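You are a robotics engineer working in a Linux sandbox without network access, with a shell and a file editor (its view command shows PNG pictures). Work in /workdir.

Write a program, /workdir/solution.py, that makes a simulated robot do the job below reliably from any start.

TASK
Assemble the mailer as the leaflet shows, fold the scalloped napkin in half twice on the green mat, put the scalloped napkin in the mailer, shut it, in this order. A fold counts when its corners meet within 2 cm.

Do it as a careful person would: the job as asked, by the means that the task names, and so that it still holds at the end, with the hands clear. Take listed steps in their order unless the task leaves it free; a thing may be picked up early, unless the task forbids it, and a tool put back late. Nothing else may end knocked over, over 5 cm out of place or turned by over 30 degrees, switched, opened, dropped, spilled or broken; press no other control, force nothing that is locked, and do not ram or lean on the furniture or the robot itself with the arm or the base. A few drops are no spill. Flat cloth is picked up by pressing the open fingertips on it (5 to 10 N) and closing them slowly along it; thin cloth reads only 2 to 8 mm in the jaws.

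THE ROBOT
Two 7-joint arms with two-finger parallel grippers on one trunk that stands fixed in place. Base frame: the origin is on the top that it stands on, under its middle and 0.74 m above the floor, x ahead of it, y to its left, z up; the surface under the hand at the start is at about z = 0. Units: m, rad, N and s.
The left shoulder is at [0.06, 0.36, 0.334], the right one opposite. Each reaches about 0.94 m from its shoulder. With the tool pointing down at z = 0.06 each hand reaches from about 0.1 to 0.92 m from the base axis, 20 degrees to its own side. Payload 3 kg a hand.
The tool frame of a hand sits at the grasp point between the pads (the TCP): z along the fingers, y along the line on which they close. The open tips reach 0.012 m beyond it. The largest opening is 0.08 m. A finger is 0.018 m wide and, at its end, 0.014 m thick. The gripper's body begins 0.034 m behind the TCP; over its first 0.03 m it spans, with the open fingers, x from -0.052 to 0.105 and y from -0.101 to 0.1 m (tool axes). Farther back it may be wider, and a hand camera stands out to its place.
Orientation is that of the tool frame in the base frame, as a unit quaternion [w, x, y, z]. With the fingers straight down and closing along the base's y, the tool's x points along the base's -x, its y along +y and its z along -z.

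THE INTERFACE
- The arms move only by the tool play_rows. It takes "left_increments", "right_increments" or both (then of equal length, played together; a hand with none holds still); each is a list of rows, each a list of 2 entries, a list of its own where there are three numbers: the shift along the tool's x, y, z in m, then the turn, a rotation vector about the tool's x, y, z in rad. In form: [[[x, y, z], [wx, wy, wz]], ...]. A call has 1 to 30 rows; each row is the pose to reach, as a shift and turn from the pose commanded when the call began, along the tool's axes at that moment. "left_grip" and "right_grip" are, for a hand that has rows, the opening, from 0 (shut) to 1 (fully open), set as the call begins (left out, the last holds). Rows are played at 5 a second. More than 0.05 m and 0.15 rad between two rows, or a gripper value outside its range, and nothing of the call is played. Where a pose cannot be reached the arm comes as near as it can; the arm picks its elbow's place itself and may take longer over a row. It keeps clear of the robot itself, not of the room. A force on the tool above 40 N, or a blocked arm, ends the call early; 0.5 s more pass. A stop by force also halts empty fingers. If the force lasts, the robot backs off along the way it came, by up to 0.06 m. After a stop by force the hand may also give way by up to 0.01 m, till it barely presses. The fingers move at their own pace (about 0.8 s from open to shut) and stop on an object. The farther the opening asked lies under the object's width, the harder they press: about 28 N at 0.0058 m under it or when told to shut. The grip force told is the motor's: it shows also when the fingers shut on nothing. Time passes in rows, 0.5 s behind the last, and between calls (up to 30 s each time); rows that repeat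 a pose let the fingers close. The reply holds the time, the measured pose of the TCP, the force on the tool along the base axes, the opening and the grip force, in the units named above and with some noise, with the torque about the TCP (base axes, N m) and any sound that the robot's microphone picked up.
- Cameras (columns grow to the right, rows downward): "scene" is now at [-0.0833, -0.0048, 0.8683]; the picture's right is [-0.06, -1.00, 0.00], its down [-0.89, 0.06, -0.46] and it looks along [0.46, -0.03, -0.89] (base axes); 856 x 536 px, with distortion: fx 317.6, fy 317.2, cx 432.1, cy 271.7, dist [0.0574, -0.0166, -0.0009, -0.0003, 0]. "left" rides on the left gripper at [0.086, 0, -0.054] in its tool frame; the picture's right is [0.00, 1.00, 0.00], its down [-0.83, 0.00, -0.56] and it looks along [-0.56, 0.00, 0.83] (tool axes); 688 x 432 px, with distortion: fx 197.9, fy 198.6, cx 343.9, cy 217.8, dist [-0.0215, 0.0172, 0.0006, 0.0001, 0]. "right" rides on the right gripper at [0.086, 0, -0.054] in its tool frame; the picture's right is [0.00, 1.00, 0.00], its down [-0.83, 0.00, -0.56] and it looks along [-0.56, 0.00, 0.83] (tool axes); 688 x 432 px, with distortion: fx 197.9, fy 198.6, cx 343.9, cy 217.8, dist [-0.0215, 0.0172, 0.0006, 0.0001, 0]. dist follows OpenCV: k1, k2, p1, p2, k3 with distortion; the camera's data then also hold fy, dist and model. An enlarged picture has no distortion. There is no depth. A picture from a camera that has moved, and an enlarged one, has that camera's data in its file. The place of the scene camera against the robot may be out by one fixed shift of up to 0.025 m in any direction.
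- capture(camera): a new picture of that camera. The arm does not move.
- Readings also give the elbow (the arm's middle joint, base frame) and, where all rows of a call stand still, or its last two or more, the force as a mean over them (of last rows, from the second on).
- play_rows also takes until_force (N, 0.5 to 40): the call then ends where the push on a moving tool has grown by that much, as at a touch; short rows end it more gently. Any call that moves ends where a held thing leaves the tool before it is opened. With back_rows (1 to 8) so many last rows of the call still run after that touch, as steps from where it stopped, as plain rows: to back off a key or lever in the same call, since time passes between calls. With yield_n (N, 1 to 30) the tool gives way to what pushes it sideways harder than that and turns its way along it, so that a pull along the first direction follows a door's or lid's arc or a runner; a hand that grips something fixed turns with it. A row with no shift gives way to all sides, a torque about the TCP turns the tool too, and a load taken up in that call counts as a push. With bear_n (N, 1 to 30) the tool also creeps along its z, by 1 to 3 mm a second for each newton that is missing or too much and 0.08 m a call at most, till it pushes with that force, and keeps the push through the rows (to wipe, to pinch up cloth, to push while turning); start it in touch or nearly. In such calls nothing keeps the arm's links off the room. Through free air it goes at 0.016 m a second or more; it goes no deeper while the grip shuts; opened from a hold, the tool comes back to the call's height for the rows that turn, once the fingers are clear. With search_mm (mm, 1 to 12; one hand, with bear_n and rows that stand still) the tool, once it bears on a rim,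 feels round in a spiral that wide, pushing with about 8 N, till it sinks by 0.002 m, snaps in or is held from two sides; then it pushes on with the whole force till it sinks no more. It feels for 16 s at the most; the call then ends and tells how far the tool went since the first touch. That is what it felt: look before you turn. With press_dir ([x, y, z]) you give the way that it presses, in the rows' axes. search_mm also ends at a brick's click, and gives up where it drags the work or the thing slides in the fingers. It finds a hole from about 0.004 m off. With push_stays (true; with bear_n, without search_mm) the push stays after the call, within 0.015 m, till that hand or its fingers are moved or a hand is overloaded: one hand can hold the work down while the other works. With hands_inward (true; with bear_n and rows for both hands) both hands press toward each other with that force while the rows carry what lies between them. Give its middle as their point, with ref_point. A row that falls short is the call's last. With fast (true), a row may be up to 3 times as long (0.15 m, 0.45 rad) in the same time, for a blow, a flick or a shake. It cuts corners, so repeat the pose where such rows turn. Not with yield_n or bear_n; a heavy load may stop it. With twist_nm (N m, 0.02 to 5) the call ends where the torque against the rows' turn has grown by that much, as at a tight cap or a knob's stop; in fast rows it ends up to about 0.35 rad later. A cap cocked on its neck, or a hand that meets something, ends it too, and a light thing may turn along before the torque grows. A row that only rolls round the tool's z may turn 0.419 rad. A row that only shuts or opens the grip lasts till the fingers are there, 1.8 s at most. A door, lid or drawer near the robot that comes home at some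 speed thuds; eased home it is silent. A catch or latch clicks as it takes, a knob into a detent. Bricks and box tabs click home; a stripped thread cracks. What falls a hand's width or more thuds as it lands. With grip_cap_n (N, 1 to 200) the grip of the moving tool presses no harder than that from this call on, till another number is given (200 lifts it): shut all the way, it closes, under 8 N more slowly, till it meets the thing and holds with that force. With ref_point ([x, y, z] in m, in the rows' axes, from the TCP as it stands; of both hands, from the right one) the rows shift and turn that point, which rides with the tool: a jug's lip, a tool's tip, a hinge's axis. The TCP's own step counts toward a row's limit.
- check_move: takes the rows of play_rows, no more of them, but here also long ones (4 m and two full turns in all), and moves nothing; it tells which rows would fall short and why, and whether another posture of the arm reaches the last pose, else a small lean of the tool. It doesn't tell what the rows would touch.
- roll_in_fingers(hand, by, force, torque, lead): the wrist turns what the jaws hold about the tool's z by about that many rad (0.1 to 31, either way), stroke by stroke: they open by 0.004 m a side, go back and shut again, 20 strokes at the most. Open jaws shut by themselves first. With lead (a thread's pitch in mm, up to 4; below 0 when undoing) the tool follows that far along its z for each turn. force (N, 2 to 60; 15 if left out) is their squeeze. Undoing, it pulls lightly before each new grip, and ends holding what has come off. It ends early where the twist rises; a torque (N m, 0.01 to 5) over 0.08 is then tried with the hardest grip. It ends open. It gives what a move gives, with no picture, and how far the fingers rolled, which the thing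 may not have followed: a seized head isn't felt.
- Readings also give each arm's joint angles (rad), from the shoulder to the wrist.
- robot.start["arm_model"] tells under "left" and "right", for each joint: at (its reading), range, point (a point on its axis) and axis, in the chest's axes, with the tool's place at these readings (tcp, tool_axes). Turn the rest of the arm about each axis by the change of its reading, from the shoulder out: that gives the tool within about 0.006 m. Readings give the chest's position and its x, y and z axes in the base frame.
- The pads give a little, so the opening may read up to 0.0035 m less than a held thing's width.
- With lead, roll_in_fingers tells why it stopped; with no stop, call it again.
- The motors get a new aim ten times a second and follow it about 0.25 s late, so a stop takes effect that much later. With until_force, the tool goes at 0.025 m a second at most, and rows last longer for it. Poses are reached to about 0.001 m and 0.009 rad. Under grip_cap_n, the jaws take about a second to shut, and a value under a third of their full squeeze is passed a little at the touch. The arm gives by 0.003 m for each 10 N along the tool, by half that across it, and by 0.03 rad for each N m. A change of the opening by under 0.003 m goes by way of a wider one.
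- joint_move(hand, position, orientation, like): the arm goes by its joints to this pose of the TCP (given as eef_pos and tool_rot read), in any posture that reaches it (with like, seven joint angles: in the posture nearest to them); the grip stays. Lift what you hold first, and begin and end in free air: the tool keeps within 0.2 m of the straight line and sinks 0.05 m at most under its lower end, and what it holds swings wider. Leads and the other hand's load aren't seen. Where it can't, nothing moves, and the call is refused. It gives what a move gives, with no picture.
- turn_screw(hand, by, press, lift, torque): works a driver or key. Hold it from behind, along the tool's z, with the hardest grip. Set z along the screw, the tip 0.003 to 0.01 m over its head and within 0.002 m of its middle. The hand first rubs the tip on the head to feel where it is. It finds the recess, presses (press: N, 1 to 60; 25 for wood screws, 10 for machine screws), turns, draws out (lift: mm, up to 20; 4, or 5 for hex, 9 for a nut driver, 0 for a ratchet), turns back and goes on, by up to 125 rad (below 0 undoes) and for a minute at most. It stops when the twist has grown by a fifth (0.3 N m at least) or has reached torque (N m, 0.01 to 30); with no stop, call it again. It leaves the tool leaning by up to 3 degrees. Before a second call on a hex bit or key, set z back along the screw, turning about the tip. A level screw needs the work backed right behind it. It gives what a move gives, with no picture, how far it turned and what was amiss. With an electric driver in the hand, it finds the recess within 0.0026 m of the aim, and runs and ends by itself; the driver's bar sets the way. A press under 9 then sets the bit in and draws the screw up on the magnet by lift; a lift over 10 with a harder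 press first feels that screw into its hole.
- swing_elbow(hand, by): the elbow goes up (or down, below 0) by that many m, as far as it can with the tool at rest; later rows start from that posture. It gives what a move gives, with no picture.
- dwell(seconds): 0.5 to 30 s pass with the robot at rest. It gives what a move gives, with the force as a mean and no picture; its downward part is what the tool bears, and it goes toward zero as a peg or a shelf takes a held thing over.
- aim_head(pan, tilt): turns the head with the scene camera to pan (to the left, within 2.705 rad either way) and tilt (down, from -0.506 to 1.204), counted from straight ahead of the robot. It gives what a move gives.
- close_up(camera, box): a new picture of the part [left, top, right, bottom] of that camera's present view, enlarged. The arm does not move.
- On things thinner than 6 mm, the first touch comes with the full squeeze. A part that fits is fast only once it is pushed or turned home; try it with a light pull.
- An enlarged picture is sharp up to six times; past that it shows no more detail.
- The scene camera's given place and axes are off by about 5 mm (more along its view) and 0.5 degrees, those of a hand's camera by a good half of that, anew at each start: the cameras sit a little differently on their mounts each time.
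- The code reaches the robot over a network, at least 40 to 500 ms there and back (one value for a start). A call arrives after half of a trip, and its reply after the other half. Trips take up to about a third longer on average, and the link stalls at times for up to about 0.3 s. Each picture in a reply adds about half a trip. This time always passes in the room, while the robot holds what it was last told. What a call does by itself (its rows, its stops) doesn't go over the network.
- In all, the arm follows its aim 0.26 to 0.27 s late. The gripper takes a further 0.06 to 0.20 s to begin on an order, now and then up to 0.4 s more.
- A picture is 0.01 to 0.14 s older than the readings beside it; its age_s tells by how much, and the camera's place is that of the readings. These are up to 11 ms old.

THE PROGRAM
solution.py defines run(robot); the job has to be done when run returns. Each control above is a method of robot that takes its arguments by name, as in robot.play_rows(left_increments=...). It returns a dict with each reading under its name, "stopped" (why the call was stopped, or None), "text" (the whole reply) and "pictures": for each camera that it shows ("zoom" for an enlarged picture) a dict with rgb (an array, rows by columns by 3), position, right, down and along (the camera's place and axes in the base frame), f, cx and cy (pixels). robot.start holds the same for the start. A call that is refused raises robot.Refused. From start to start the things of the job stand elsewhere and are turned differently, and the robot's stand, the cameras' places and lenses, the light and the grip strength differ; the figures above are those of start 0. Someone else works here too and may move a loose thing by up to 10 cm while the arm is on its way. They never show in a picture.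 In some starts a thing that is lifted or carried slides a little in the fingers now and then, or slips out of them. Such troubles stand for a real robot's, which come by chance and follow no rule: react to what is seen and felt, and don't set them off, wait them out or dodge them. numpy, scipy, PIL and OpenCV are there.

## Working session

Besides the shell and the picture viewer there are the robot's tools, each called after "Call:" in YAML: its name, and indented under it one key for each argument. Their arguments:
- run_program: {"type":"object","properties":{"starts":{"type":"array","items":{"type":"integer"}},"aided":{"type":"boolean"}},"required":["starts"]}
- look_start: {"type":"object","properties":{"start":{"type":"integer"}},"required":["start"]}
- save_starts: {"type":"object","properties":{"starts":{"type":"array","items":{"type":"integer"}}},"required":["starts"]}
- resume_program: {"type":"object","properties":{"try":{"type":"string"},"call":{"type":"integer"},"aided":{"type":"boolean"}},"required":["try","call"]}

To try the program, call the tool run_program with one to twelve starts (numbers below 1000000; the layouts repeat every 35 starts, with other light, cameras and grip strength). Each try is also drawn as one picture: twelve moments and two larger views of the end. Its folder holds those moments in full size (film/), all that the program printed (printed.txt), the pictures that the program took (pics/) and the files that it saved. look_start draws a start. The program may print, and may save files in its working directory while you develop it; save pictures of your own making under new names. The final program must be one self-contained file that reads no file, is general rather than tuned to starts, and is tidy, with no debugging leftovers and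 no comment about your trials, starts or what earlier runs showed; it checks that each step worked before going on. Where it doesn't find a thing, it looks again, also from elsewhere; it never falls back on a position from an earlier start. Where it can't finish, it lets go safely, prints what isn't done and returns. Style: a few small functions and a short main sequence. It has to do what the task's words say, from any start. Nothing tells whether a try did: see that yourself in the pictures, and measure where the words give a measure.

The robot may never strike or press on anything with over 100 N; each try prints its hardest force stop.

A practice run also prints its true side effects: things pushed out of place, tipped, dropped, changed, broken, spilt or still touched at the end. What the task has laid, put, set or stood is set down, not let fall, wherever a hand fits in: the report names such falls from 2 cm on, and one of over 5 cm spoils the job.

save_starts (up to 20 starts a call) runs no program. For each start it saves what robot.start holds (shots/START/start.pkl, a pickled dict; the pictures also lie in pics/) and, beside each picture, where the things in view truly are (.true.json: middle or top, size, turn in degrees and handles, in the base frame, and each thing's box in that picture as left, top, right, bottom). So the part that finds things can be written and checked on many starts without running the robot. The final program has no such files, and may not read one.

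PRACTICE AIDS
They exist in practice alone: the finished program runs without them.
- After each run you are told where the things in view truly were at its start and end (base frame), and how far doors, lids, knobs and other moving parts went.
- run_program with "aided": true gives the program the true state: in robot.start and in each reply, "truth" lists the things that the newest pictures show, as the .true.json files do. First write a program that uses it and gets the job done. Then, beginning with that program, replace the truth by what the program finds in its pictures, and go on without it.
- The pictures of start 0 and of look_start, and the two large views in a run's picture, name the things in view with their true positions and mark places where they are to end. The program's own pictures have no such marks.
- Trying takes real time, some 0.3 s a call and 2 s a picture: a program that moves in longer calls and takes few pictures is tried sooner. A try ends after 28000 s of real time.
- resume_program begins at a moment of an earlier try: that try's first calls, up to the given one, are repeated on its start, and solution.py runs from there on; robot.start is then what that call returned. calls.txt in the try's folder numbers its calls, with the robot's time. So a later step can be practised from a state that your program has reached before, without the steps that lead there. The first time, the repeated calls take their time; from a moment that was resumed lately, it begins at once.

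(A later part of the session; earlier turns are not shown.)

```bash
cd /workdir; cat src/box.py
```

```text
# ---------------------------------------------------------------- assembling the mailer

SQUARE = 82          # a fold counts as square from this angle on


def sweep(start, end, step=6):
    return np.linspace(start, end, int(abs(end - start) / step) + 2)


def hold_down(rig, hand, touching, newtons=14, opening=0.08):
    travel(rig, hand, shift(z=0.015) @ touching, opening)
    rig.press(hand, touching, newtons)


def hold_side(rig, hand, side, lean=0):
    """Press on a flat side wall; a hand that leans out has its camera outside."""
    touching = tool((0.185, -0.005, CARD), 0 if lean else 180, lean, 0, (HALF, 0, 0))
    hold_down(rig, hand, rig.box @ mirror(touching, side))


def let_up(rig, hand, height=0.06):
    rig.go(hand, shift(z=0.008) @ rig.aim[hand], speed=0.03)
    rig.go(hand, shift(z=height) @ rig.aim[hand])


def take_front_wall(rig, hand='left', side=-1):
    """Grip the front wall upright near its end on `side`, leaning out of the other hand's way."""
    def at(y, z):
        return shift(y=y) @ spin(ACROSS, 5, (0, -WALL_Y, 0)) @ mirror(tool((0.066, -WALL_Y, z), 0, 15, 0), side)
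    if rig.holder == (hand, side):
        return
    early, low = -0.01 * (rig.folds['front'] < 70), 0.032 if rig.packed else 0.018
    travel(rig, hand, rig.box @ at(early, 0.065), grip=0.08 if early else 0.03)
    rig.go(hand, rig.box @ at(early, 0.011 if early else low), speed=0.08)
    if early:
        rig.go(hand, rig.box @ at(0, 0.011), grip=0.06, speed=0.02)
        rig.go(hand, rig.aim[hand], grip=0.03, rest=1)
        rig.go(hand, rig.box @ at(0, low + 0.002), grip=0, speed=0.01)
        rig.go(hand, rig.box @ at(0, low), speed=0.01)
    rig.grasp(hand, 'the front wall')
    rig.holder, rig.held, rig.folds['front'] = (hand, side), at(0, low), 85


def hold_front_wall(rig, hand, side, newtons=10):
    take_front_wall(rig, hand, side)
    rig.go(hand, shift(z=-0.0004 * newtons) @ rig.box @ rig.held, speed=0.01)


def end_hold(rig):
    """Note that the front wall is held no more: it springs back unless a side wall keeps it up."""
    if rig.holder:
        rig.holder, rig.folds['front'] = None, 86 if rig.clicked else 52


def let_go(rig):
    if rig.holder:
        hand = rig.holder[0]
        rig.go(hand, rig.box @ rig.held, speed=0.02)
        end_hold(rig)
        release(rig, hand, 0.03 if rig.clicked else 0.08)


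def release(rig, hand, opening=0.08, back=0.05):
    rig.set_grip(hand, opening)
    rig.go(hand, rig.aim[hand] @ shift(z=-back), speed=0.1)


def slide_box(rig, path):
    rig.go(rig.holder[0], *[place @ rig.held for place in [rig.box] + path], speed=0.08, rate=0.5, rest=1)
    rig.box = path[-1]


def edge_grips():
    """Pairs of hand poses in which the flat blank is clamped between the shut fingers, by opposite edges."""
    pairs = [[(x, y, 0), (-x, y, 180)] for x, y in ((.1255, .245), (.177, .105), (.177, -.105), (.1985, 0))]
    pairs += [[(x, .13, 90), (x, -.13, 270)] for x in (.137, -.137)]
    return [{hand: tool((x, y, 0.001), out + 90 - 90 * sign, point=(-sign * HALF, 0, 0))
             for hand, (x, y, out), sign in zip(HANDS, pair[::order], signs)}
            for pair in pairs for order in (1, -1) for signs in ((1, 1), (1, -1), (-1, 1), (-1, -1))]


def carry_blank(rig, grip, path):
    outward = (grip['left'] - grip['right'])[:3, 3]
    outward /= np.linalg.norm(outward)

    def hands(places, out, z=0.):
        return {hand: [place @ shift(*side * out * outward + z * UP) @ grip[hand] for place in places]
                for hand, side in zip(HANDS, (1, -1))}
    for hand, (pose,) in hands([rig.box], 0.01, 0.02).items():
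        travel(rig, hand, pose, grip=0)
    rig.move(hands([rig.box], 0.01, 0.003), speed=0.05, rest=2)
    for hand in HANDS:
        rig.settle(hand)
    rig.move(hands([rig.box], 0.01), speed=0.02)
    for out in np.arange(0, -0.0035, -0.0006):
        rig.move(hands([rig.box], out), speed=0.015, rest=2)
        if (rig.force('left') - rig.force('right')) @ rig.box[:3, :3] @ outward > 5:
            break
    rig.move(hands([rig.box] + path, out), speed=0.05, rate=0.2, rest=1)
    rig.box = path[-1]
    rig.move(hands([rig.box], 0.008), speed=0.02)
    rig.move(hands([rig.box], 0.008, 0.05))


def edge_pose(first, second, lean=0., overlap=0.):
    """Open fingers at a flap's edge (frame: y into the flap); each is given as (advance, height)."""
    (y1, z1), (y2, z2) = first, second
    span = 0.08 + THICK
    return (shift(0, (y1 + y2) / 2, (z1 + z2) / 2 + 0.07 * abs(z1 - z2))
            @ spin(UP, np.degrees((y1 - y2) / span))
            @ spin((0, -1, 0), np.degrees((z1 - z2) / span))
            @ tool((0, 0, 0), -90, lean, -90, (-HALF, 0, -overlap)))


def walk_edge_up(rig, hand, edge, push=6, low=0.0014, high=0.015):
    """Get the edge of a flat flap onto the faces of the fingers; returns the edge frame as felt.

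    One finger lifts the edge by friction, the other stays low and takes it over.
    """
    start = edge @ edge_pose((-0.004, low), (-0.008, low))
    travel(rig, hand, shift(z=0.02) @ start, grip=0.08)
    rig.go(hand, shift(z=0.003) @ start, speed=0.05, rest=2)
    rig.settle(hand)
    rig.go(hand, start, speed=0.02)
    edge, inward = edge @ shift(y=-0.004), edge[:3, 1]
    leaning = [((0, z), (0, z), lean, (z - 0.002 - 2 * HALF * sin(lean)) / cos(lean))
               for lean, z in zip((8, 16, 24, 32), np.linspace(high, 0.018, 4))]
    for steps, rest in (([((0, low), (-0.004, low))], 8),
                        ([((0, high), (-0.004, low)), ((0, high), (0, low)), ((-0.004, high), (0, low))], 1),
                        ([((-0.004, 0.002), (0, 0.002)), ((0, 0.002), (0, 0.002))] + leaning, 1)):
        poses = [edge @ edge_pose(*step) for step in steps]
        rig.go(hand, *poses, speed=0.006, rate=0.2 if len(steps) > 3 else 0.08, rest=rest, bear_n=push,
               press_dir=(rig.aim[hand][:3, :3].T @ inward).tolist())
        edge = edge @ shift(y=(rig.aim[hand] - poses[-1])[:3, 3] @ inward)
    return edge


def raise_front_wall(rig, facing=180):
    hold_down(rig, 'right', rig.box @ tool((0, 0.04, CARD + 0.0533 * sin(5.5)), facing, 5.5, 90), 18)
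    edge = walk_edge_up(rig, 'left', rig.box @ flat(0, -WALL_Y - WALL, 0))
    arc = [(WALL * (1 - cos(t)) + 0.003, 0.012 + WALL * sin(t)) for t in (10, 18, 26, 35, 50, 70, 90)]
    rig.go('left', *[edge @ edge_pose(p, p, 35, 0.007) for p in arc], speed=0.02, rate=0.3, rest=2)
    rig.go('left', shift(*-0.045 * edge[:3, 1]) @ rig.aim['left'], speed=0.04)
    rig.folds['front'] = 48
    let_up(rig, 'right')


def lid_arc(box, start, end):
    """Poses of a hand behind the lid that take it from one slope to another."""
    poses = []
    for slope in sweep(start, end):
        r = LID_REACH - np.interp(slope, (15, 30, 60, 112, 135, 155), (0.004, 0.01, 0.02, 0.03, 0.11, 0.14))
        lean = np.interp(slope, (15, 45, 100, 130, 155), (5, 12, 20, 20, 15))
        poses.append(box @ tool((0, WALL_Y + r * cos(slope), r * sin(slope)), 90, lean, 90, (-HALF, 0, 0)))
    return poses


def raise_back_wall(rig, x=0.07, lean=12, angle=58):
    """Break the back crease by swinging the base up round it."""
    def swung(start, end):
        return [rig.box @ shift(0, 2 * WALL_Y - 0.171 * cos(t) - 0.002 * (1 - sin(t)), 0.171 * sin(t)) @ rig.held
                for t in sweep(start, end)]
    take_front_wall(rig)
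    hold_down(rig, 'right', rig.box @ tool((x, 0.11, CARD), 90, lean, 90, (HALF, 0, 0)), 15, 0)
    rig.go('left', *swung(0, angle), speed=0.08, rest=1)
    rig.call('dwell', seconds=3)
    rig.go('left', *swung(angle, 34), speed=0.1)
    rig.go('right', shift(z=0.008) @ rig.aim['right'], speed=0.03)
    rig.go('right', rig.box @ shift(0.03, 0.03, 0.12) @ np.linalg.inv(rig.box) @ rig.aim['right'])
    rig.go('left', *swung(34, 0), speed=0.1, rest=1, folding={'back': 26})


def crease_back_wall(rig, hand, side, lean, angle=145):
    hold_side(rig, other(hand), side, lean)
    start = rig.folds['back'] - 11
    travel(rig, hand, lid_arc(rig.box, start, start)[0], grip=0.05)
    rig.go(hand, *lid_arc(rig.box, start, angle), speed=0.12, rest=1, folding={'back': angle})
    rig.call('dwell', seconds=4)
    rig.go(hand, *lid_arc(rig.box, angle, 65), speed=0.12, rest=1, folding={'back': 78, 'lid': 8})
    let_up(rig, other(hand))


def fold_ear(rig, hand, side, end):
    """Fold an ear of the front (`end` -1) or back (1) wall far enough that it stays square."""
    name = 'back ear' if end > 0 else 'front ear'
    wall = panel_poses(np.eye(4), rig.folds)[name.split()[0]]

    def pusher(t, clear=0.):
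        ear = wall @ spin((0, -1, 0), t, (0.095, 0, CARD / 2))
        normal = -ear[:3, 2]
        if end > 0:
            pose, along = tool((0, 0, 0), np.interp(t, (10, 110, 150), (0, -75, -95)), 12, -65), 0.068
        else:
            pose, along = tool((0, 0, 0), 0, 10, 40), 0.05
        corners = [pose[:3, :3] @ (x, y * (THICK + 0.25 * z), -z) for x in (-HALF, HALF) for y in (-1, 1)
                   for z in (0, 0.018)]
        stand_off = CARD / 2 + clear - min(corner @ normal for corner in corners)
        at = apply(ear, (0.095 + np.interp(t, (0, 140), (along, 0.043)), end * (WALL_Y + 0.018), CARD / 2))
        return rig.box @ mirror(shift(*at + stand_off * normal) @ pose, side)
    first, last = rig.folds[name, side], 161 if end > 0 else 157
    start = pusher(first - 3, 0.008)
    travel(rig, hand, shift(*0.025 * side * (end > 0) * rig.box[:3, 0]) @ start, grip=0)
    rig.go(hand, start, *[pusher(t) for t in sweep(first, last, 10)], speed=0.06, rest=1)
    rig.call('dwell', seconds=3)
    rig.go(hand, *[pusher(t) for t in sweep(last, 80, 10)], speed=0.08)
    rig.go(hand, shift(*0.02 * side * (end > 0) * rig.box[:3, 0] + 0.05 * UP) @ rig.aim[hand])
    rig.folds[name, side] = 90


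def fold_ears(rig, hand, side):
    hold_front_wall(rig, other(hand), -side)
    for end, name in ((-1, 'front ear'), (1, 'back ear')):
        if rig.folds[name, side] < SQUARE:
            fold_ear(rig, hand, side, end)


def close_side(rig, hand, side):
    """Stand a side wall up, roll its inner wall over the ears and pinch the tabs home."""
    def pusher(x, z, lean, across):
        """The point of the finger ends that lies `across` from the hand's middle, inward, is at (x, z)."""
        return rig.box @ mirror(tool((x, -0.046, z), -90, lean, 0, (0, across, 0)), side)

    def on_arc(t, opening=0.):
        r = np.interp(t, (7, 40), (0.087, 0.083))
        return pusher(0.098 + r * cos(t), CARD / 2 + r * sin(t), 20, opening / 2 + THICK)

    def on_inner_wall(bend, along):
        x = 0.098 - 0.0067 * sin(bend / 2) - along * sin(bend) + CARD / 2 * cos(bend)
        z = 0.0498 + 0.0067 * cos(bend / 2) + along * cos(bend) + CARD / 2 * sin(bend)
        return pusher(x, z, 20, wide / 2 + THICK)
    holder, wide = other(hand), 0.05
    hold_front_wall(rig, holder, -side)
    held, pressing = rig.box @ rig.held, rig.aim[holder]
    far = 0.098 if rig.folds['outer', -side] > 45 else 0.2
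    roll = spin(rig.box[:3, 1], -side * np.degrees(0.048 / (0.2 + far)), apply(rig.box, (-side * far, 0, 0)))
    travel(rig, hand, shift(*0.035 * side * rig.box[:3, 0] + 0.004 * UP) @ on_arc(7), grip=0)
    rig.go(holder, held, roll @ held, speed=0.04, rate=0.15, rest=1)
    rig.go(hand, on_arc(7), speed=0.04, rest=1)
    rig.go(holder, held, pressing, speed=0.02, rate=0.1, rest=1)
    rig.go(hand, *[on_arc(t) for t in sweep(7, 52)], speed=0.04, rest=1)
    rig.folds.update({('outer', side): 51, ('top', side): 50, ('inner', side): 30})     # should it spring back
    rig.go(hand, *[on_arc(t, wide) for t in sweep(66, 88)], grip=wide, speed=0.04, rest=1)
    rig.go(hand, *[on_inner_wall(t, 0.026 + t / 7000) for t in sweep(10, 70, 10)], speed=0.03, rest=1)
    rig.go(hand, pusher(0.129, 0.042, 20, -wide / 2), speed=0.02, rest=2)     # lets the ears swing back
    rig.go(hand, pusher(0.099, 0.047, 18, 0), pusher(0.093, 0.04, 8, 0), pusher(0.085, 0.033, 0, 0), grip=0.036,
           speed=0.02)
    clicks = rig.clicks
    for z in (0.033, 0.03, 0.018, 0.013, 0.03, 0.016, 0.02, 0.013):
        rig.go(hand, pusher(0.088, z, 0, 0), pusher(0.0935, z, 0, 0), speed=0.025)
        rig.set_grip(hand, 0, rest=3)
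        if 0.006 < rig.width(hand) < 0.0115:
            click_home(rig, hand, clicks)
        rig.go(hand, pusher(0.0935, z, 0, 0), grip=0.027, grip_cap_n=200, rest=2, speed=0.025)
        if rig.clicks > clicks:
            rig.clicked.add(side)
            rig.folds.update({'back': 86, ('front ear', side): 90, ('back ear', side): 90,
                              ('outer', side): 89.5, ('top', side): 79, ('inner', side): 100})
            break
    rig.go(hand, pusher(0.0935, 0.075, 0, 0), speed=0.1)


def click_home(rig, hand, clicks):
    """With a side wall pinched lightly, draw its inner layer down till the tabs are heard."""
    rig.go(hand, rig.aim[hand], grip=0, grip_cap_n=12, rest=2)
    for _ in range(3):
        if rig.clicks > clicks or rig.force(hand)[2] > 28:
            break
        rig.go(hand, shift(z=-0.004) @ rig.aim[hand], speed=0.01, rest=1)


# ---------------------------------------------------------------- the lid
# Lid frame: origin on its hinge, z along it, y out of its top; its tilt is 0 upright and 90 shut.

LID = 0.1697


def lid_frame(tilt):
    return shift(0, 0.089, 0.0495) @ spin(ACROSS, tilt)


def lid_tilt(rig):
    return rig.folds['back'] + rig.folds['lid'] - 90


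def fold_wing(rig, hand, side, lean=45, facing=0, angle=105):
    def gripping(t, back=0.):
        pose = spin(UP, -t, (0.087, 0, 0)) @ tool((0.104, 0, 0.132), facing, lean, 0) @ shift(z=-back)
        return rig.box @ lid_frame(lid_tilt(rig)) @ mirror(pose, side)
    hold_front_wall(rig, other(hand), -side)
    travel(rig, hand, gripping(0, 0.045), grip=0.05)
    rig.go(hand, gripping(0), speed=0.08)
    rig.grasp(hand, 'a flap of the lid')
    rig.go(hand, *[gripping(t) for t in sweep(0, angle, 8)], rest=1, folding={('wing', side): angle})
    rig.call('dwell', seconds=3)
    rig.go(hand, *[gripping(t) for t in sweep(angle, 60, 8)], folding={('wing', side): 60})
    release(rig, hand, 0.03, 0.045)


def fold_tuck(rig, hand, side, lean=0, facing=0, angle=100):
    def gripping(t, back=0.):
        pose = spin(ACROSS, t, (0, 0, LID)) @ tool((0.03, 0, LID + 0.011), facing, lean, 0) @ shift(z=-back)
        return rig.box @ lid_frame(lid_tilt(rig)) @ mirror(pose, side)
    hold_front_wall(rig, other(hand), -side)
    travel(rig, hand, gripping(0, 0.045), grip=0.06)
    rig.go(hand, gripping(0), speed=0.08)
    rig.grasp(hand, 'a flap of the lid')
    rig.go(hand, *[gripping(t) for t in sweep(0, angle, 8)], rest=1, folding={'tuck': angle})
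    rig.call('dwell', seconds=3)
    rig.go(hand, *[gripping(t) for t in sweep(angle, 58, 8)], folding={'tuck': 58})
    release(rig, hand, 0.03, 0.045)


def lower_lid(rig, pitch=55, lean=45, end=78, stay=63):
    """Clamp the wings in with both hands and bring the lid down till the side walls hold them."""
    def clamps(tilt, out=0., sink=0.):
        pose = (shift(0.085 + out, -0.002, 0.135 - sink) @ spin(UP, -6) @ spin(ACROSS, -pitch)
                @ tool((0, 0, 0), 0, lean, 0, (-HALF, 0, 0)))
        return {hand: rig.box @ lid_frame(tilt) @ mirror(pose, side) for hand, side in zip(HANDS, (-1, 1))}

    def both(stages, **options):
        rig.move({hand: [stage[hand] for stage in stages] for hand in HANDS}, **options)
    start = lid_tilt(rig)
    for hand in HANDS:
        travel(rig, hand, clamps(start, 0.04)[hand], grip=0)
    both([clamps(start, 0.02), clamps(start)], speed=0.02, rest=1, folding={('wing', 1): 90, ('wing', -1): 90})
    both([clamps(t, 0, np.interp(t, (start, start + 5, 45), (0, 0.002, 0.001))) for t in sweep(start, end, 4)],
         speed=0.05, rest=1, folding={'lid': end + 4})
    rig.call('dwell', seconds=5)
    both([clamps(t) for t in sweep(end, stay, 4)], speed=0.05, rest=1, folding={'lid': stay})
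    both([clamps(stay, 0.015)], speed=0.02)
    both([clamps(stay, 0.04), clamps(20, 0.04)], speed=0.12)


def tuck_in(rig, hand, side, stop_lean=30, stop_nod=18, lean=21):
    """With the other hand as a stop behind the mailer, curl the tuck in behind the front wall and press the lid shut."""
    def curling(tilt, out=0.):
        pose = tool((0.012, -0.166 - out, -0.018), 180, 32, -90, (0, -0.02, 0), lean)
        return rig.box @ lid_frame(tilt) @ mirror(spin(ACROSS, -90) @ pose, side)

    def on_lid(z):
        return rig.box @ mirror(tool((0.005, -0.07, z), 180, 0, 0, (HALF, 0.0266, 0), lean), side)
    stop = rig.box @ mirror(tool((0.02, 0.092, 0.029), 90, stop_lean, 0, (-HALF, 0, 0), stop_nod), side)
    travel(rig, other(hand), shift(*0.012 * rig.box[:3, 1]) @ stop, grip=0.04)
    rig.go(other(hand), stop, speed=0.03)
    travel(rig, hand, curling(50, 0.022), grip=0.04)
    rig.go(hand, *[curling(t, 0.022) for t in sweep(50, 68)], speed=0.05, rest=1, folding={'lid': 72})
    for out in (0, -0.003, -0.006, -0.009):
        rig.go(hand, curling(67, out + 0.003), curling(68, out), speed=0.03, rest=1, folding={'tuck': 102})
        rig.go(hand, *[curling(t, out) for t in sweep(68, 80, 3)], speed=0.02, rest=1, folding={'lid': 84})
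        if rig.force(hand)[2] < 10:     # more means that the tuck stands on the front wall
            break
    else:
        rig.go(hand, curling(60, out), curling(55, 0.022), speed=0.03, folding={'lid': 60, 'tuck': 60})
        raise Failed('the tuck would not go in')
    rig.go(hand, curling(80, 0.015), on_lid(0.11), speed=0.05)
    rig.go(hand, on_lid(0.06), speed=0.04)
    rig.press(hand, on_lid(0.0511), 8)
    rig.call('dwell', seconds=4)
    let_up(rig, hand)
    rig.go(other(hand), shift(*0.015 * rig.box[:3, 1]) @ stop, speed=0.05)
    rig.folds.update(lid=90, tuck=90)
```

```bash
cd /workdir; cat src/napkin.py src/main.py
```

```text
# ---------------------------------------------------------------- handling the napkin

CLOTH = 0.004         # height of its top on the mat
LAYER = 0.0004        # and what each further layer adds
INSET = 0.05          # how far from its far edge the halved napkin is taken
QUARTER = 0.122       # its side when it lies in four


def touch(rig, hand, spot, newtons):
    """Come down on `spot` in small steps till the hand pushes with about that force; returns its aim then."""
    rig.go(hand, shift(z=0.003) @ spot, speed=0.05, rest=2)
    rig.settle(hand)
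    free, low = rig.force(hand)[2], shift(z=0.0005) @ spot
    for _ in range(7):
        if not rig.jog(hand, low, 3):
            return shift(z=-0.001) @ spot
        push = rig.force(hand)[2] - free
        if push > 0.8 * newtons:
            break
        low = shift(z=-np.clip(0.0003 * (newtons - push), 0.0005, 0.0012)) @ low
    return low


def gather(rig, hand, spot, opening, newtons, slide=0):
    """Press the open fingers on the cloth and close them along it; returns how thick it is in the jaws.

    With `slide` the hand moves along its y as they close, so that one finger stays where it is.
    """
    if np.hypot(*(spot[:2, 3] - rig.arms[hand].points[0, :2])) < 0.48 and rig.now[hand + '_elbow'][2] > 0.54:
        rig.call('swing_elbow', hand=hand, by=-0.12)     # a steep forearm chatters on the table
    rig.go(hand, shift(z=0.008) @ spot, grip=opening, speed=0.05)
    low, along = touch(rig, hand, spot, newtons), slide * opening / 2 * spot[:3, 1]
    for part in np.linspace(0, 1, int(opening / 0.006) + 1)[1:]:
        left = (1 - part) * opening
        rig.jog(hand, shift(*part * along + 0.0008 * (left < 0.012) * UP) @ low, 2, max(0.001, left))
    rig.go(hand, *[shift(*along + z * UP) @ spot for z in (0.002, 0.005)], speed=0.03, rest=2, grip=0)
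    return rig.width(hand)


def pinch(rig, hand, spot, opening):
    for attempt in range(8):
        if 0.0005 < gather(rig, hand, spot, opening + 0.004 * (attempt // 2), 4) < 0.012:
            return
    raise Failed('the napkin could not be pinched')


def scoop(rig, hand, napkin, edge, layers, reach, enough):
    """Hold the cloth down about `reach` inside its left edge, and push all layers up against that finger with
    the other one. Returns how far inside the edge it was held down."""
    for tilt in (1.1, 1.6, 2.1):
        opening = reach + 0.005
        spot = edge @ tool((0, -reach, CLOTH + (layers - 1) * LAYER), 180, tilt, 90, (0, -opening / 2, 0))
        travel(rig, hand, shift(z=0.02) @ spot, opening)
        napkin.confirm(take_view(rig, hand))
        if enough[0] < gather(rig, hand, spot, opening, 6, -1) < enough[1]:
            return reach
        rig.go(hand, edge @ tool((0, 0.014 - reach, 0.008), 180), grip=0.036, rest=3)
        rig.go(hand, shift(z=0.03) @ rig.aim[hand])
        reach += 0.003
    raise Failed('the fingers did not get all layers of the napkin')


def smooth(rig, hand, spot):
    """Hold the cloth down with the finger on the tool's +y side and stroke it flat with the other one."""
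    rig.go(hand, shift(z=0.035) @ spot, grip=0, rest=2)
    low = touch(rig, hand, spot, 4)
    for opening in np.linspace(0.01, 0.08, 8):
        rig.jog(hand, low @ shift(y=-opening / 2), 2, opening)
    rig.go(hand, shift(z=0.04) @ rig.aim[hand], speed=0.05)


def fold_by_ridge(rig, first, napkin, opening=0.024, length=0.105):
    """Lift the open napkin by its middle line, so that the halves hang together, and lay it down."""
    def both(middle, path, **options):
        rig.move({hand: [middle @ shift(x, 0, z) @ grip for x, z in path] for hand, grip in grips.items()}, **options)
    grips = {hand: tool((0, 0.085 * side, CLOTH), 90 * side, nod=15, point=(HALF, 0, 0))
             for hand, side in (('right', -1), ('left', 1))}
    for hand in (first, other(first)):
        travel(rig, hand, shift(z=0.02) @ napkin.middle @ grips[hand], opening)
    napkin.confirm(take_view(rig, first))
    for hand, grip in grips.items():
        pinch(rig, hand, napkin.middle @ grip, opening)
    both(napkin.middle, [(0, 0.03), (0.3 * length, 0.8 * length)], speed=0.1)
    goal = flat(*rig.mat + (0, 0.012), 0)
    both(goal, [(length + 0.01, length + 0.03)], speed=0.1, rest=4)
    both(goal, [((length + 0.01) * (1 - sin(t)), (length - 0.003) * cos(t) + 0.003) for t in range(0, 91, 15)],
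         speed=0.06, rest=1)
    both(goal, [(-0.007, 0.006)], grip=dict.fromkeys(HANDS, 0.014), rest=3)
    both(goal, [(-0.019, 0.006), (-0.026, 0.012), (-0.026, 0.055)], speed=0.04)     # tips the ridge over, outward


def fold_over(rig, hand, napkin):
    """Take the left end of the halved napkin over to the right one, and stroke its corners flat."""
    edge = napkin.edge(1, INSET)
    span = gap(edge, napkin.edge(-1, INSET))[0]
    reach = scoop(rig, hand, napkin, edge, 2, 0.046, (0.00205, 0.005))
    end = span - reach - 0.002

    def at(along, z, lean):
        return edge @ tool((0.004 * (along - reach) / (end - reach), -along, z + THICK * sin(lean)), 180, lean, 270)
    rig.go(hand, *[at(reach + t * (end - reach), CLOTH * (1 + t) + z, lean) for t, z, lean in (
        (0, .009, 0), (.03, .028, 0), (.16, .055, 4), (.5, .07, 14), (.8, .053, 24), (.95, .025, 30), (1, .002, 30))],
        speed=0.08, rest=1)
    rig.go(hand, at(end + 0.008, 0.012, 20), at(end + 0.016, 0.012, 5), grip=0.04, rest=3, speed=0.03, rate=0.4)
    rig.go(hand, shift(z=0.035) @ rig.aim[hand], speed=0.06)
    smooth(rig, hand, edge @ tool((INSET - 0.016, 0.045 - span, CLOTH + 3 * LAYER), 180, 1.2, 90))


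def pick_napkin(rig, napkin):
    """Lift the folded napkin by all its layers; returns the length that hangs from the fingers."""
    edge = napkin.edge(1, 0.06)
    reach = scoop(rig, 'right', napkin, edge, 4, 0.044, (0.0023, 0.014))
    length = QUARTER - reach
    rig.go('right', *[edge @ tool((0, -reach - on * length, z), 180)
                      for on, z in ((0, 0.022), (0.3, 0.85 * length), (1, length + 0.07))], speed=0.1, rest=2)
    return length


def lay_in_box(rig, length=0.078):
    """Draw the hanging napkin in over the side wall, so that its corners trail and do not curl under."""
    def at(x, z):
        return rig.box @ tool((x, -0.008, z), 270, nod=4)
    end = 0.054 - length
    travel(rig, 'right', at(0.14, length + 0.09))
    if rig.width('right') < 0.001:
        raise Failed('the napkin has slipped out of the fingers')
    rig.go('right', at(0.14, length + 0.025), at(0.075, length + 0.018), at(0.045, 0.07), at(0.02, 0.04),
           at(end + 0.018, 0.023), at(end, 0.018), speed=0.06, rest=1)
    rig.go('right', at(end - 0.01, 0.02), grip=0.02, rest=3)
    rig.go('right', at(end - 0.01, 0.07), speed=0.06)
    rig.go('right', rig.box @ tool((0, -0.03, 0.13), 270, nod=4))


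# ---------------------------------------------------------------- the job

ATTEMPTS = 3


def approach(rig, step):
    """Bring the first hand of `step` over its place and look; tells whether the mailer is still where it was."""
    trial = Rehearsal(rig)
    step(trial)
    if trial.holder and trial.holder == rig.holder:
        return True
    if rig.holder:
        let_go(rig)
    hand, balls = swept(rig, step)
    stand_clear(rig, other(hand), balls)
    before, first = rig.box, trial.moments[0][1]
    travel(rig, hand, before @ shift(z=max(0., 0.14 - first[2, 3])) @ first)
    look(rig)
    return np.dot(gap(before, rig.box), (1, 0.15)) < 0.025


def move_box(rig, grip, path):
    def sliding(rig):
        take_front_wall(rig, *grip)
        slide_box(rig, [rig.box @ place for place in relative])
    relative = [np.linalg.inv(rig.box) @ place for place in path]
    if approach(rig, sliding):
        stand_clear(rig, other(grip[0]), np.concatenate([swept(rig, sliding)[1]] + [
            as_balls(card_points(place, rig.folds, 0.06)) for place in path[2::3]]))
        take_front_wall(rig, *grip)
        slide_box(rig, path)
        look(rig)


def make_room(rig, ways, yaws):
    """Slide the mailer to where one of the `ways` of doing a step has room, and return that way."""
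    for _ in range(4):
        way, grip, path = best_place(rig, ways, yaws)
        if not grip or rig.folds['lid'] >= 45:
            break
        move_box(rig, grip, path)
    return way


def place_blank(rig, ways, yaws):
    """The same for the flat blank, which takes both hands."""
    places = np.array([flat(x, rig.mat[1] - y, yaw) for x in np.arange(0.3, 0.5, 0.03)
                       for y in np.arange(0.32, 0.48, 0.03) for yaw in yaws])
    spare = np.max([step_gap(rig, way, places) for way in ways], 0)
    places, enough = places[spare >= spare.max() - 0.005], spare.max() - 0.012
    for _ in range(5):
        here = [step_gap(rig, way, rig.box[None])[0] for way in ways]
        if max(here) > enough:
            break
        order = np.argsort([np.dot(gap(rig.box, place), (1, 0.2)) for place in places])
        grip, path = best_carry(rig, places[order[[0, len(order) // 4, len(order) // 2]]])
        gain = max(step_gap(rig, way, path[-1][None])[0] for way in ways) - max(here)
        log('== blank', np.round([max(here), enough, gain, rig.spare], 3), path[-1][:2, 3] - (0, rig.mat[1]), round(heading(path[-1][:, 0]) % 360))  # dev
        if max(here) > enough - 0.025 and gain < 0.008:
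            break
        if approach(rig, lambda rig: carry_blank(rig, grip, [rig.box])):
            carry_blank(rig, grip, path)
            look(rig)
    return ways[np.argmax(here)]


def achieve(rig, what, done, step, yaws, *variants):
    """Do `step` until `done` is seen to hold."""
    ways = [lambda rig, variant=variant: step(rig, *variant) for variant in variants]
    tries = 0
    while not done(rig.folds):
        tries += 1
        if tries > ATTEMPTS:
            raise Failed(what)
        try:
            place = make_room if rig.folds['front'] > 30 else place_blank
            way = place(rig, ways, range(yaws[0], yaws[1] + 1, 10))
            if approach(rig, way):
                way(rig)
            else:
                tries -= 0.7
        except Failed as trouble:
            print('%s: %s' % (what, trouble))
            back_off(rig)
        look(rig)


def back_off(rig):
    """Open the hands where they are and lift them."""
    end_hold(rig)
    rig.move({hand: [shift(z=0.003) @ rig.aim[hand]] for hand in HANDS}, grip=dict.fromkeys(HANDS, 0.04), rest=4)
    rig.move({hand: [shift(z=max(0., 0.14 - rig.aim[hand][2, 3])) @ rig.aim[hand]] for hand in HANDS}, speed=0.08)


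def assemble(rig):
    achieve(rig, 'raise the front wall', lambda f: f['front'] > 35, raise_front_wall, (150, 220), (180,), (0,))
    achieve(rig, 'raise the back wall', lambda f: f['back'] > 16, raise_back_wall, (180, 240), ())
    achieve(rig, 'stand the back wall up', lambda f: f['back'] > 66, crease_back_wall, (150, 230),
            *[('right', side, lean) for side in (1, -1) for lean in (1, 18)])
    for hand, side, yaws in (('right', 1, (220, 290)), ('left', -1, (270, 320))):
        achieve(rig, 'fold the ears in', lambda f: min(f['front ear', side], f['back ear', side]) >= SQUARE,
                fold_ears, yaws, (hand, side))
    for hand, side in (('left', -1), ('right', 1)):
        achieve(rig, 'close the side walls', lambda f: side in rig.clicked and f['outer', side] > 75,
                close_side, (240, 310), (hand, side))
    for side, yaws in ((1, (270, 310)), (-1, (120, 170))):
        achieve(rig, 'fold the wings', lambda f: f['wing', side] > 45, fold_wing, yaws,
                ('right', side, 45), ('right', side, 38))
    achieve(rig, 'fold the tuck', lambda f: f['tuck'] > 45, fold_tuck, (120, 300),
            *[('right', side, 15, 180) for side in (1, -1)])


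def shut_lid(rig, pitch, lean):
    if rig.folds['lid'] < 45:
        lower_lid(rig, pitch, lean)
        look(rig)
    if rig.folds['lid'] >= 45:
        tuck_in(rig, 'left', 1)


def rest(rig, hands=HANDS):
    """Hands away from the mat and the mailer."""
    for hand in hands:
        across = (-0.5, -0.3, -0.1, 0.1) if hand == 'left' else (-0.1, 0.1)
        over_mat = [(*rig.mat + (x, y), z, 0.12) for x in (-0.1, 0, 0.1) for y in across for z in (0, 0.2)]
        stand_clear(rig, hand, np.concatenate([as_balls(card_points(rig.box, rig.folds)), over_mat]))


def survey(rig):
    """Find the mat and the blank, and learn the cameras' errors by looking at the blank from several sides."""
    pan, tilt = rig.now['head pan, tilt']
    for turn in (0.25, -0.25, None):
        first = View(rig, 'scene', rig.overview)
        middle, cover = densest(first, first.card > 0.5, 0.3)
        if see_table(rig, first) and cover > 0.15:
            break
        if turn is None:
            raise Failed('the mat and the mailer are not to be seen')
        rig.call('aim_head', pan=pan + turn, tilt=tilt)
        rig.overview = rig.call('capture', camera='scene')['pictures']['scene']
    rig.box = search_place([first], flat(*middle, 0), rig.folds, 0.15, 180)
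    rig.go('left', shift(-0.04, 0, 0.05) @ rig.aim['left'])
    for hand, sides in (('right', ((260, 240, 280), (110, 130, 90))), ('left', ((200, 180, 220), (50, 70, 30)))):
        target = apply(rig.box, (0, 0.03, 0))
        stand_clear(rig, other(hand), np.array([(*target[:2], z, 0.2) for z in (0.1, 0.3, 0.5)]))
        for facings in sides:
            go_to_view(rig, hand, target, facings)
            if not rig.skew.any():
                align_scene(rig, first, take_view(rig, hand))
            look(rig, elsewhere=False)
            see_table(rig, first)


def fold_napkin(rig):
    """Fold the napkin till it is seen to lie in four."""
    hand, side = HANDS[int(rig.mat[1] < 0.2)], None
    for _ in range(8):
        rest(rig, [other(hand)])
        napkin = look_at_napkin(rig, hand)
        side = side or napkin.size.mean()
        folds = np.round(np.log2(side / napkin.size))
        if napkin.spread[:2 - int(folds[1] > 0)].max() > 0.03 or (abs(napkin.size - side / 2 ** folds) > 0.04).any():
            raise Failed('the corners of the napkin do not meet')
        if folds[1]:
            return
        try:
            (fold_over if folds[0] else fold_by_ridge)(rig, hand, napkin)
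        except Failed as trouble:
            print('folding the napkin: %s' % trouble)
            back_off(rig)
    raise Failed('the napkin would not be folded')


def pack(rig):
    """Take the folded napkin into the mailer."""
    rest(rig, ['left'])
    for _ in range(5):
        try:
            length = pick_napkin(rig, look_at_napkin(rig, 'right'))
            break
        except Failed as trouble:
            print('picking the napkin up: %s' % trouble)
    else:
        raise Failed('the napkin would not be picked up')
    lay_in_box(rig, length)
    rig.packed = True
    look(rig)


def clear_mat(rig):
    """Slide the mailer away from the mat, to where the napkin can be laid in it."""
    rig.keep_off = 0.11
    make_room(rig, [lay_in_box], range(230, 301, 10))
    rig.keep_off = 0.
    let_go(rig)


def shut(rig):
    achieve(rig, 'shut the lid', lambda f: f['lid'] > 84, shut_lid, (260, 290), (62, 45), (68, 45), (66, 52))
    rest(rig)
```

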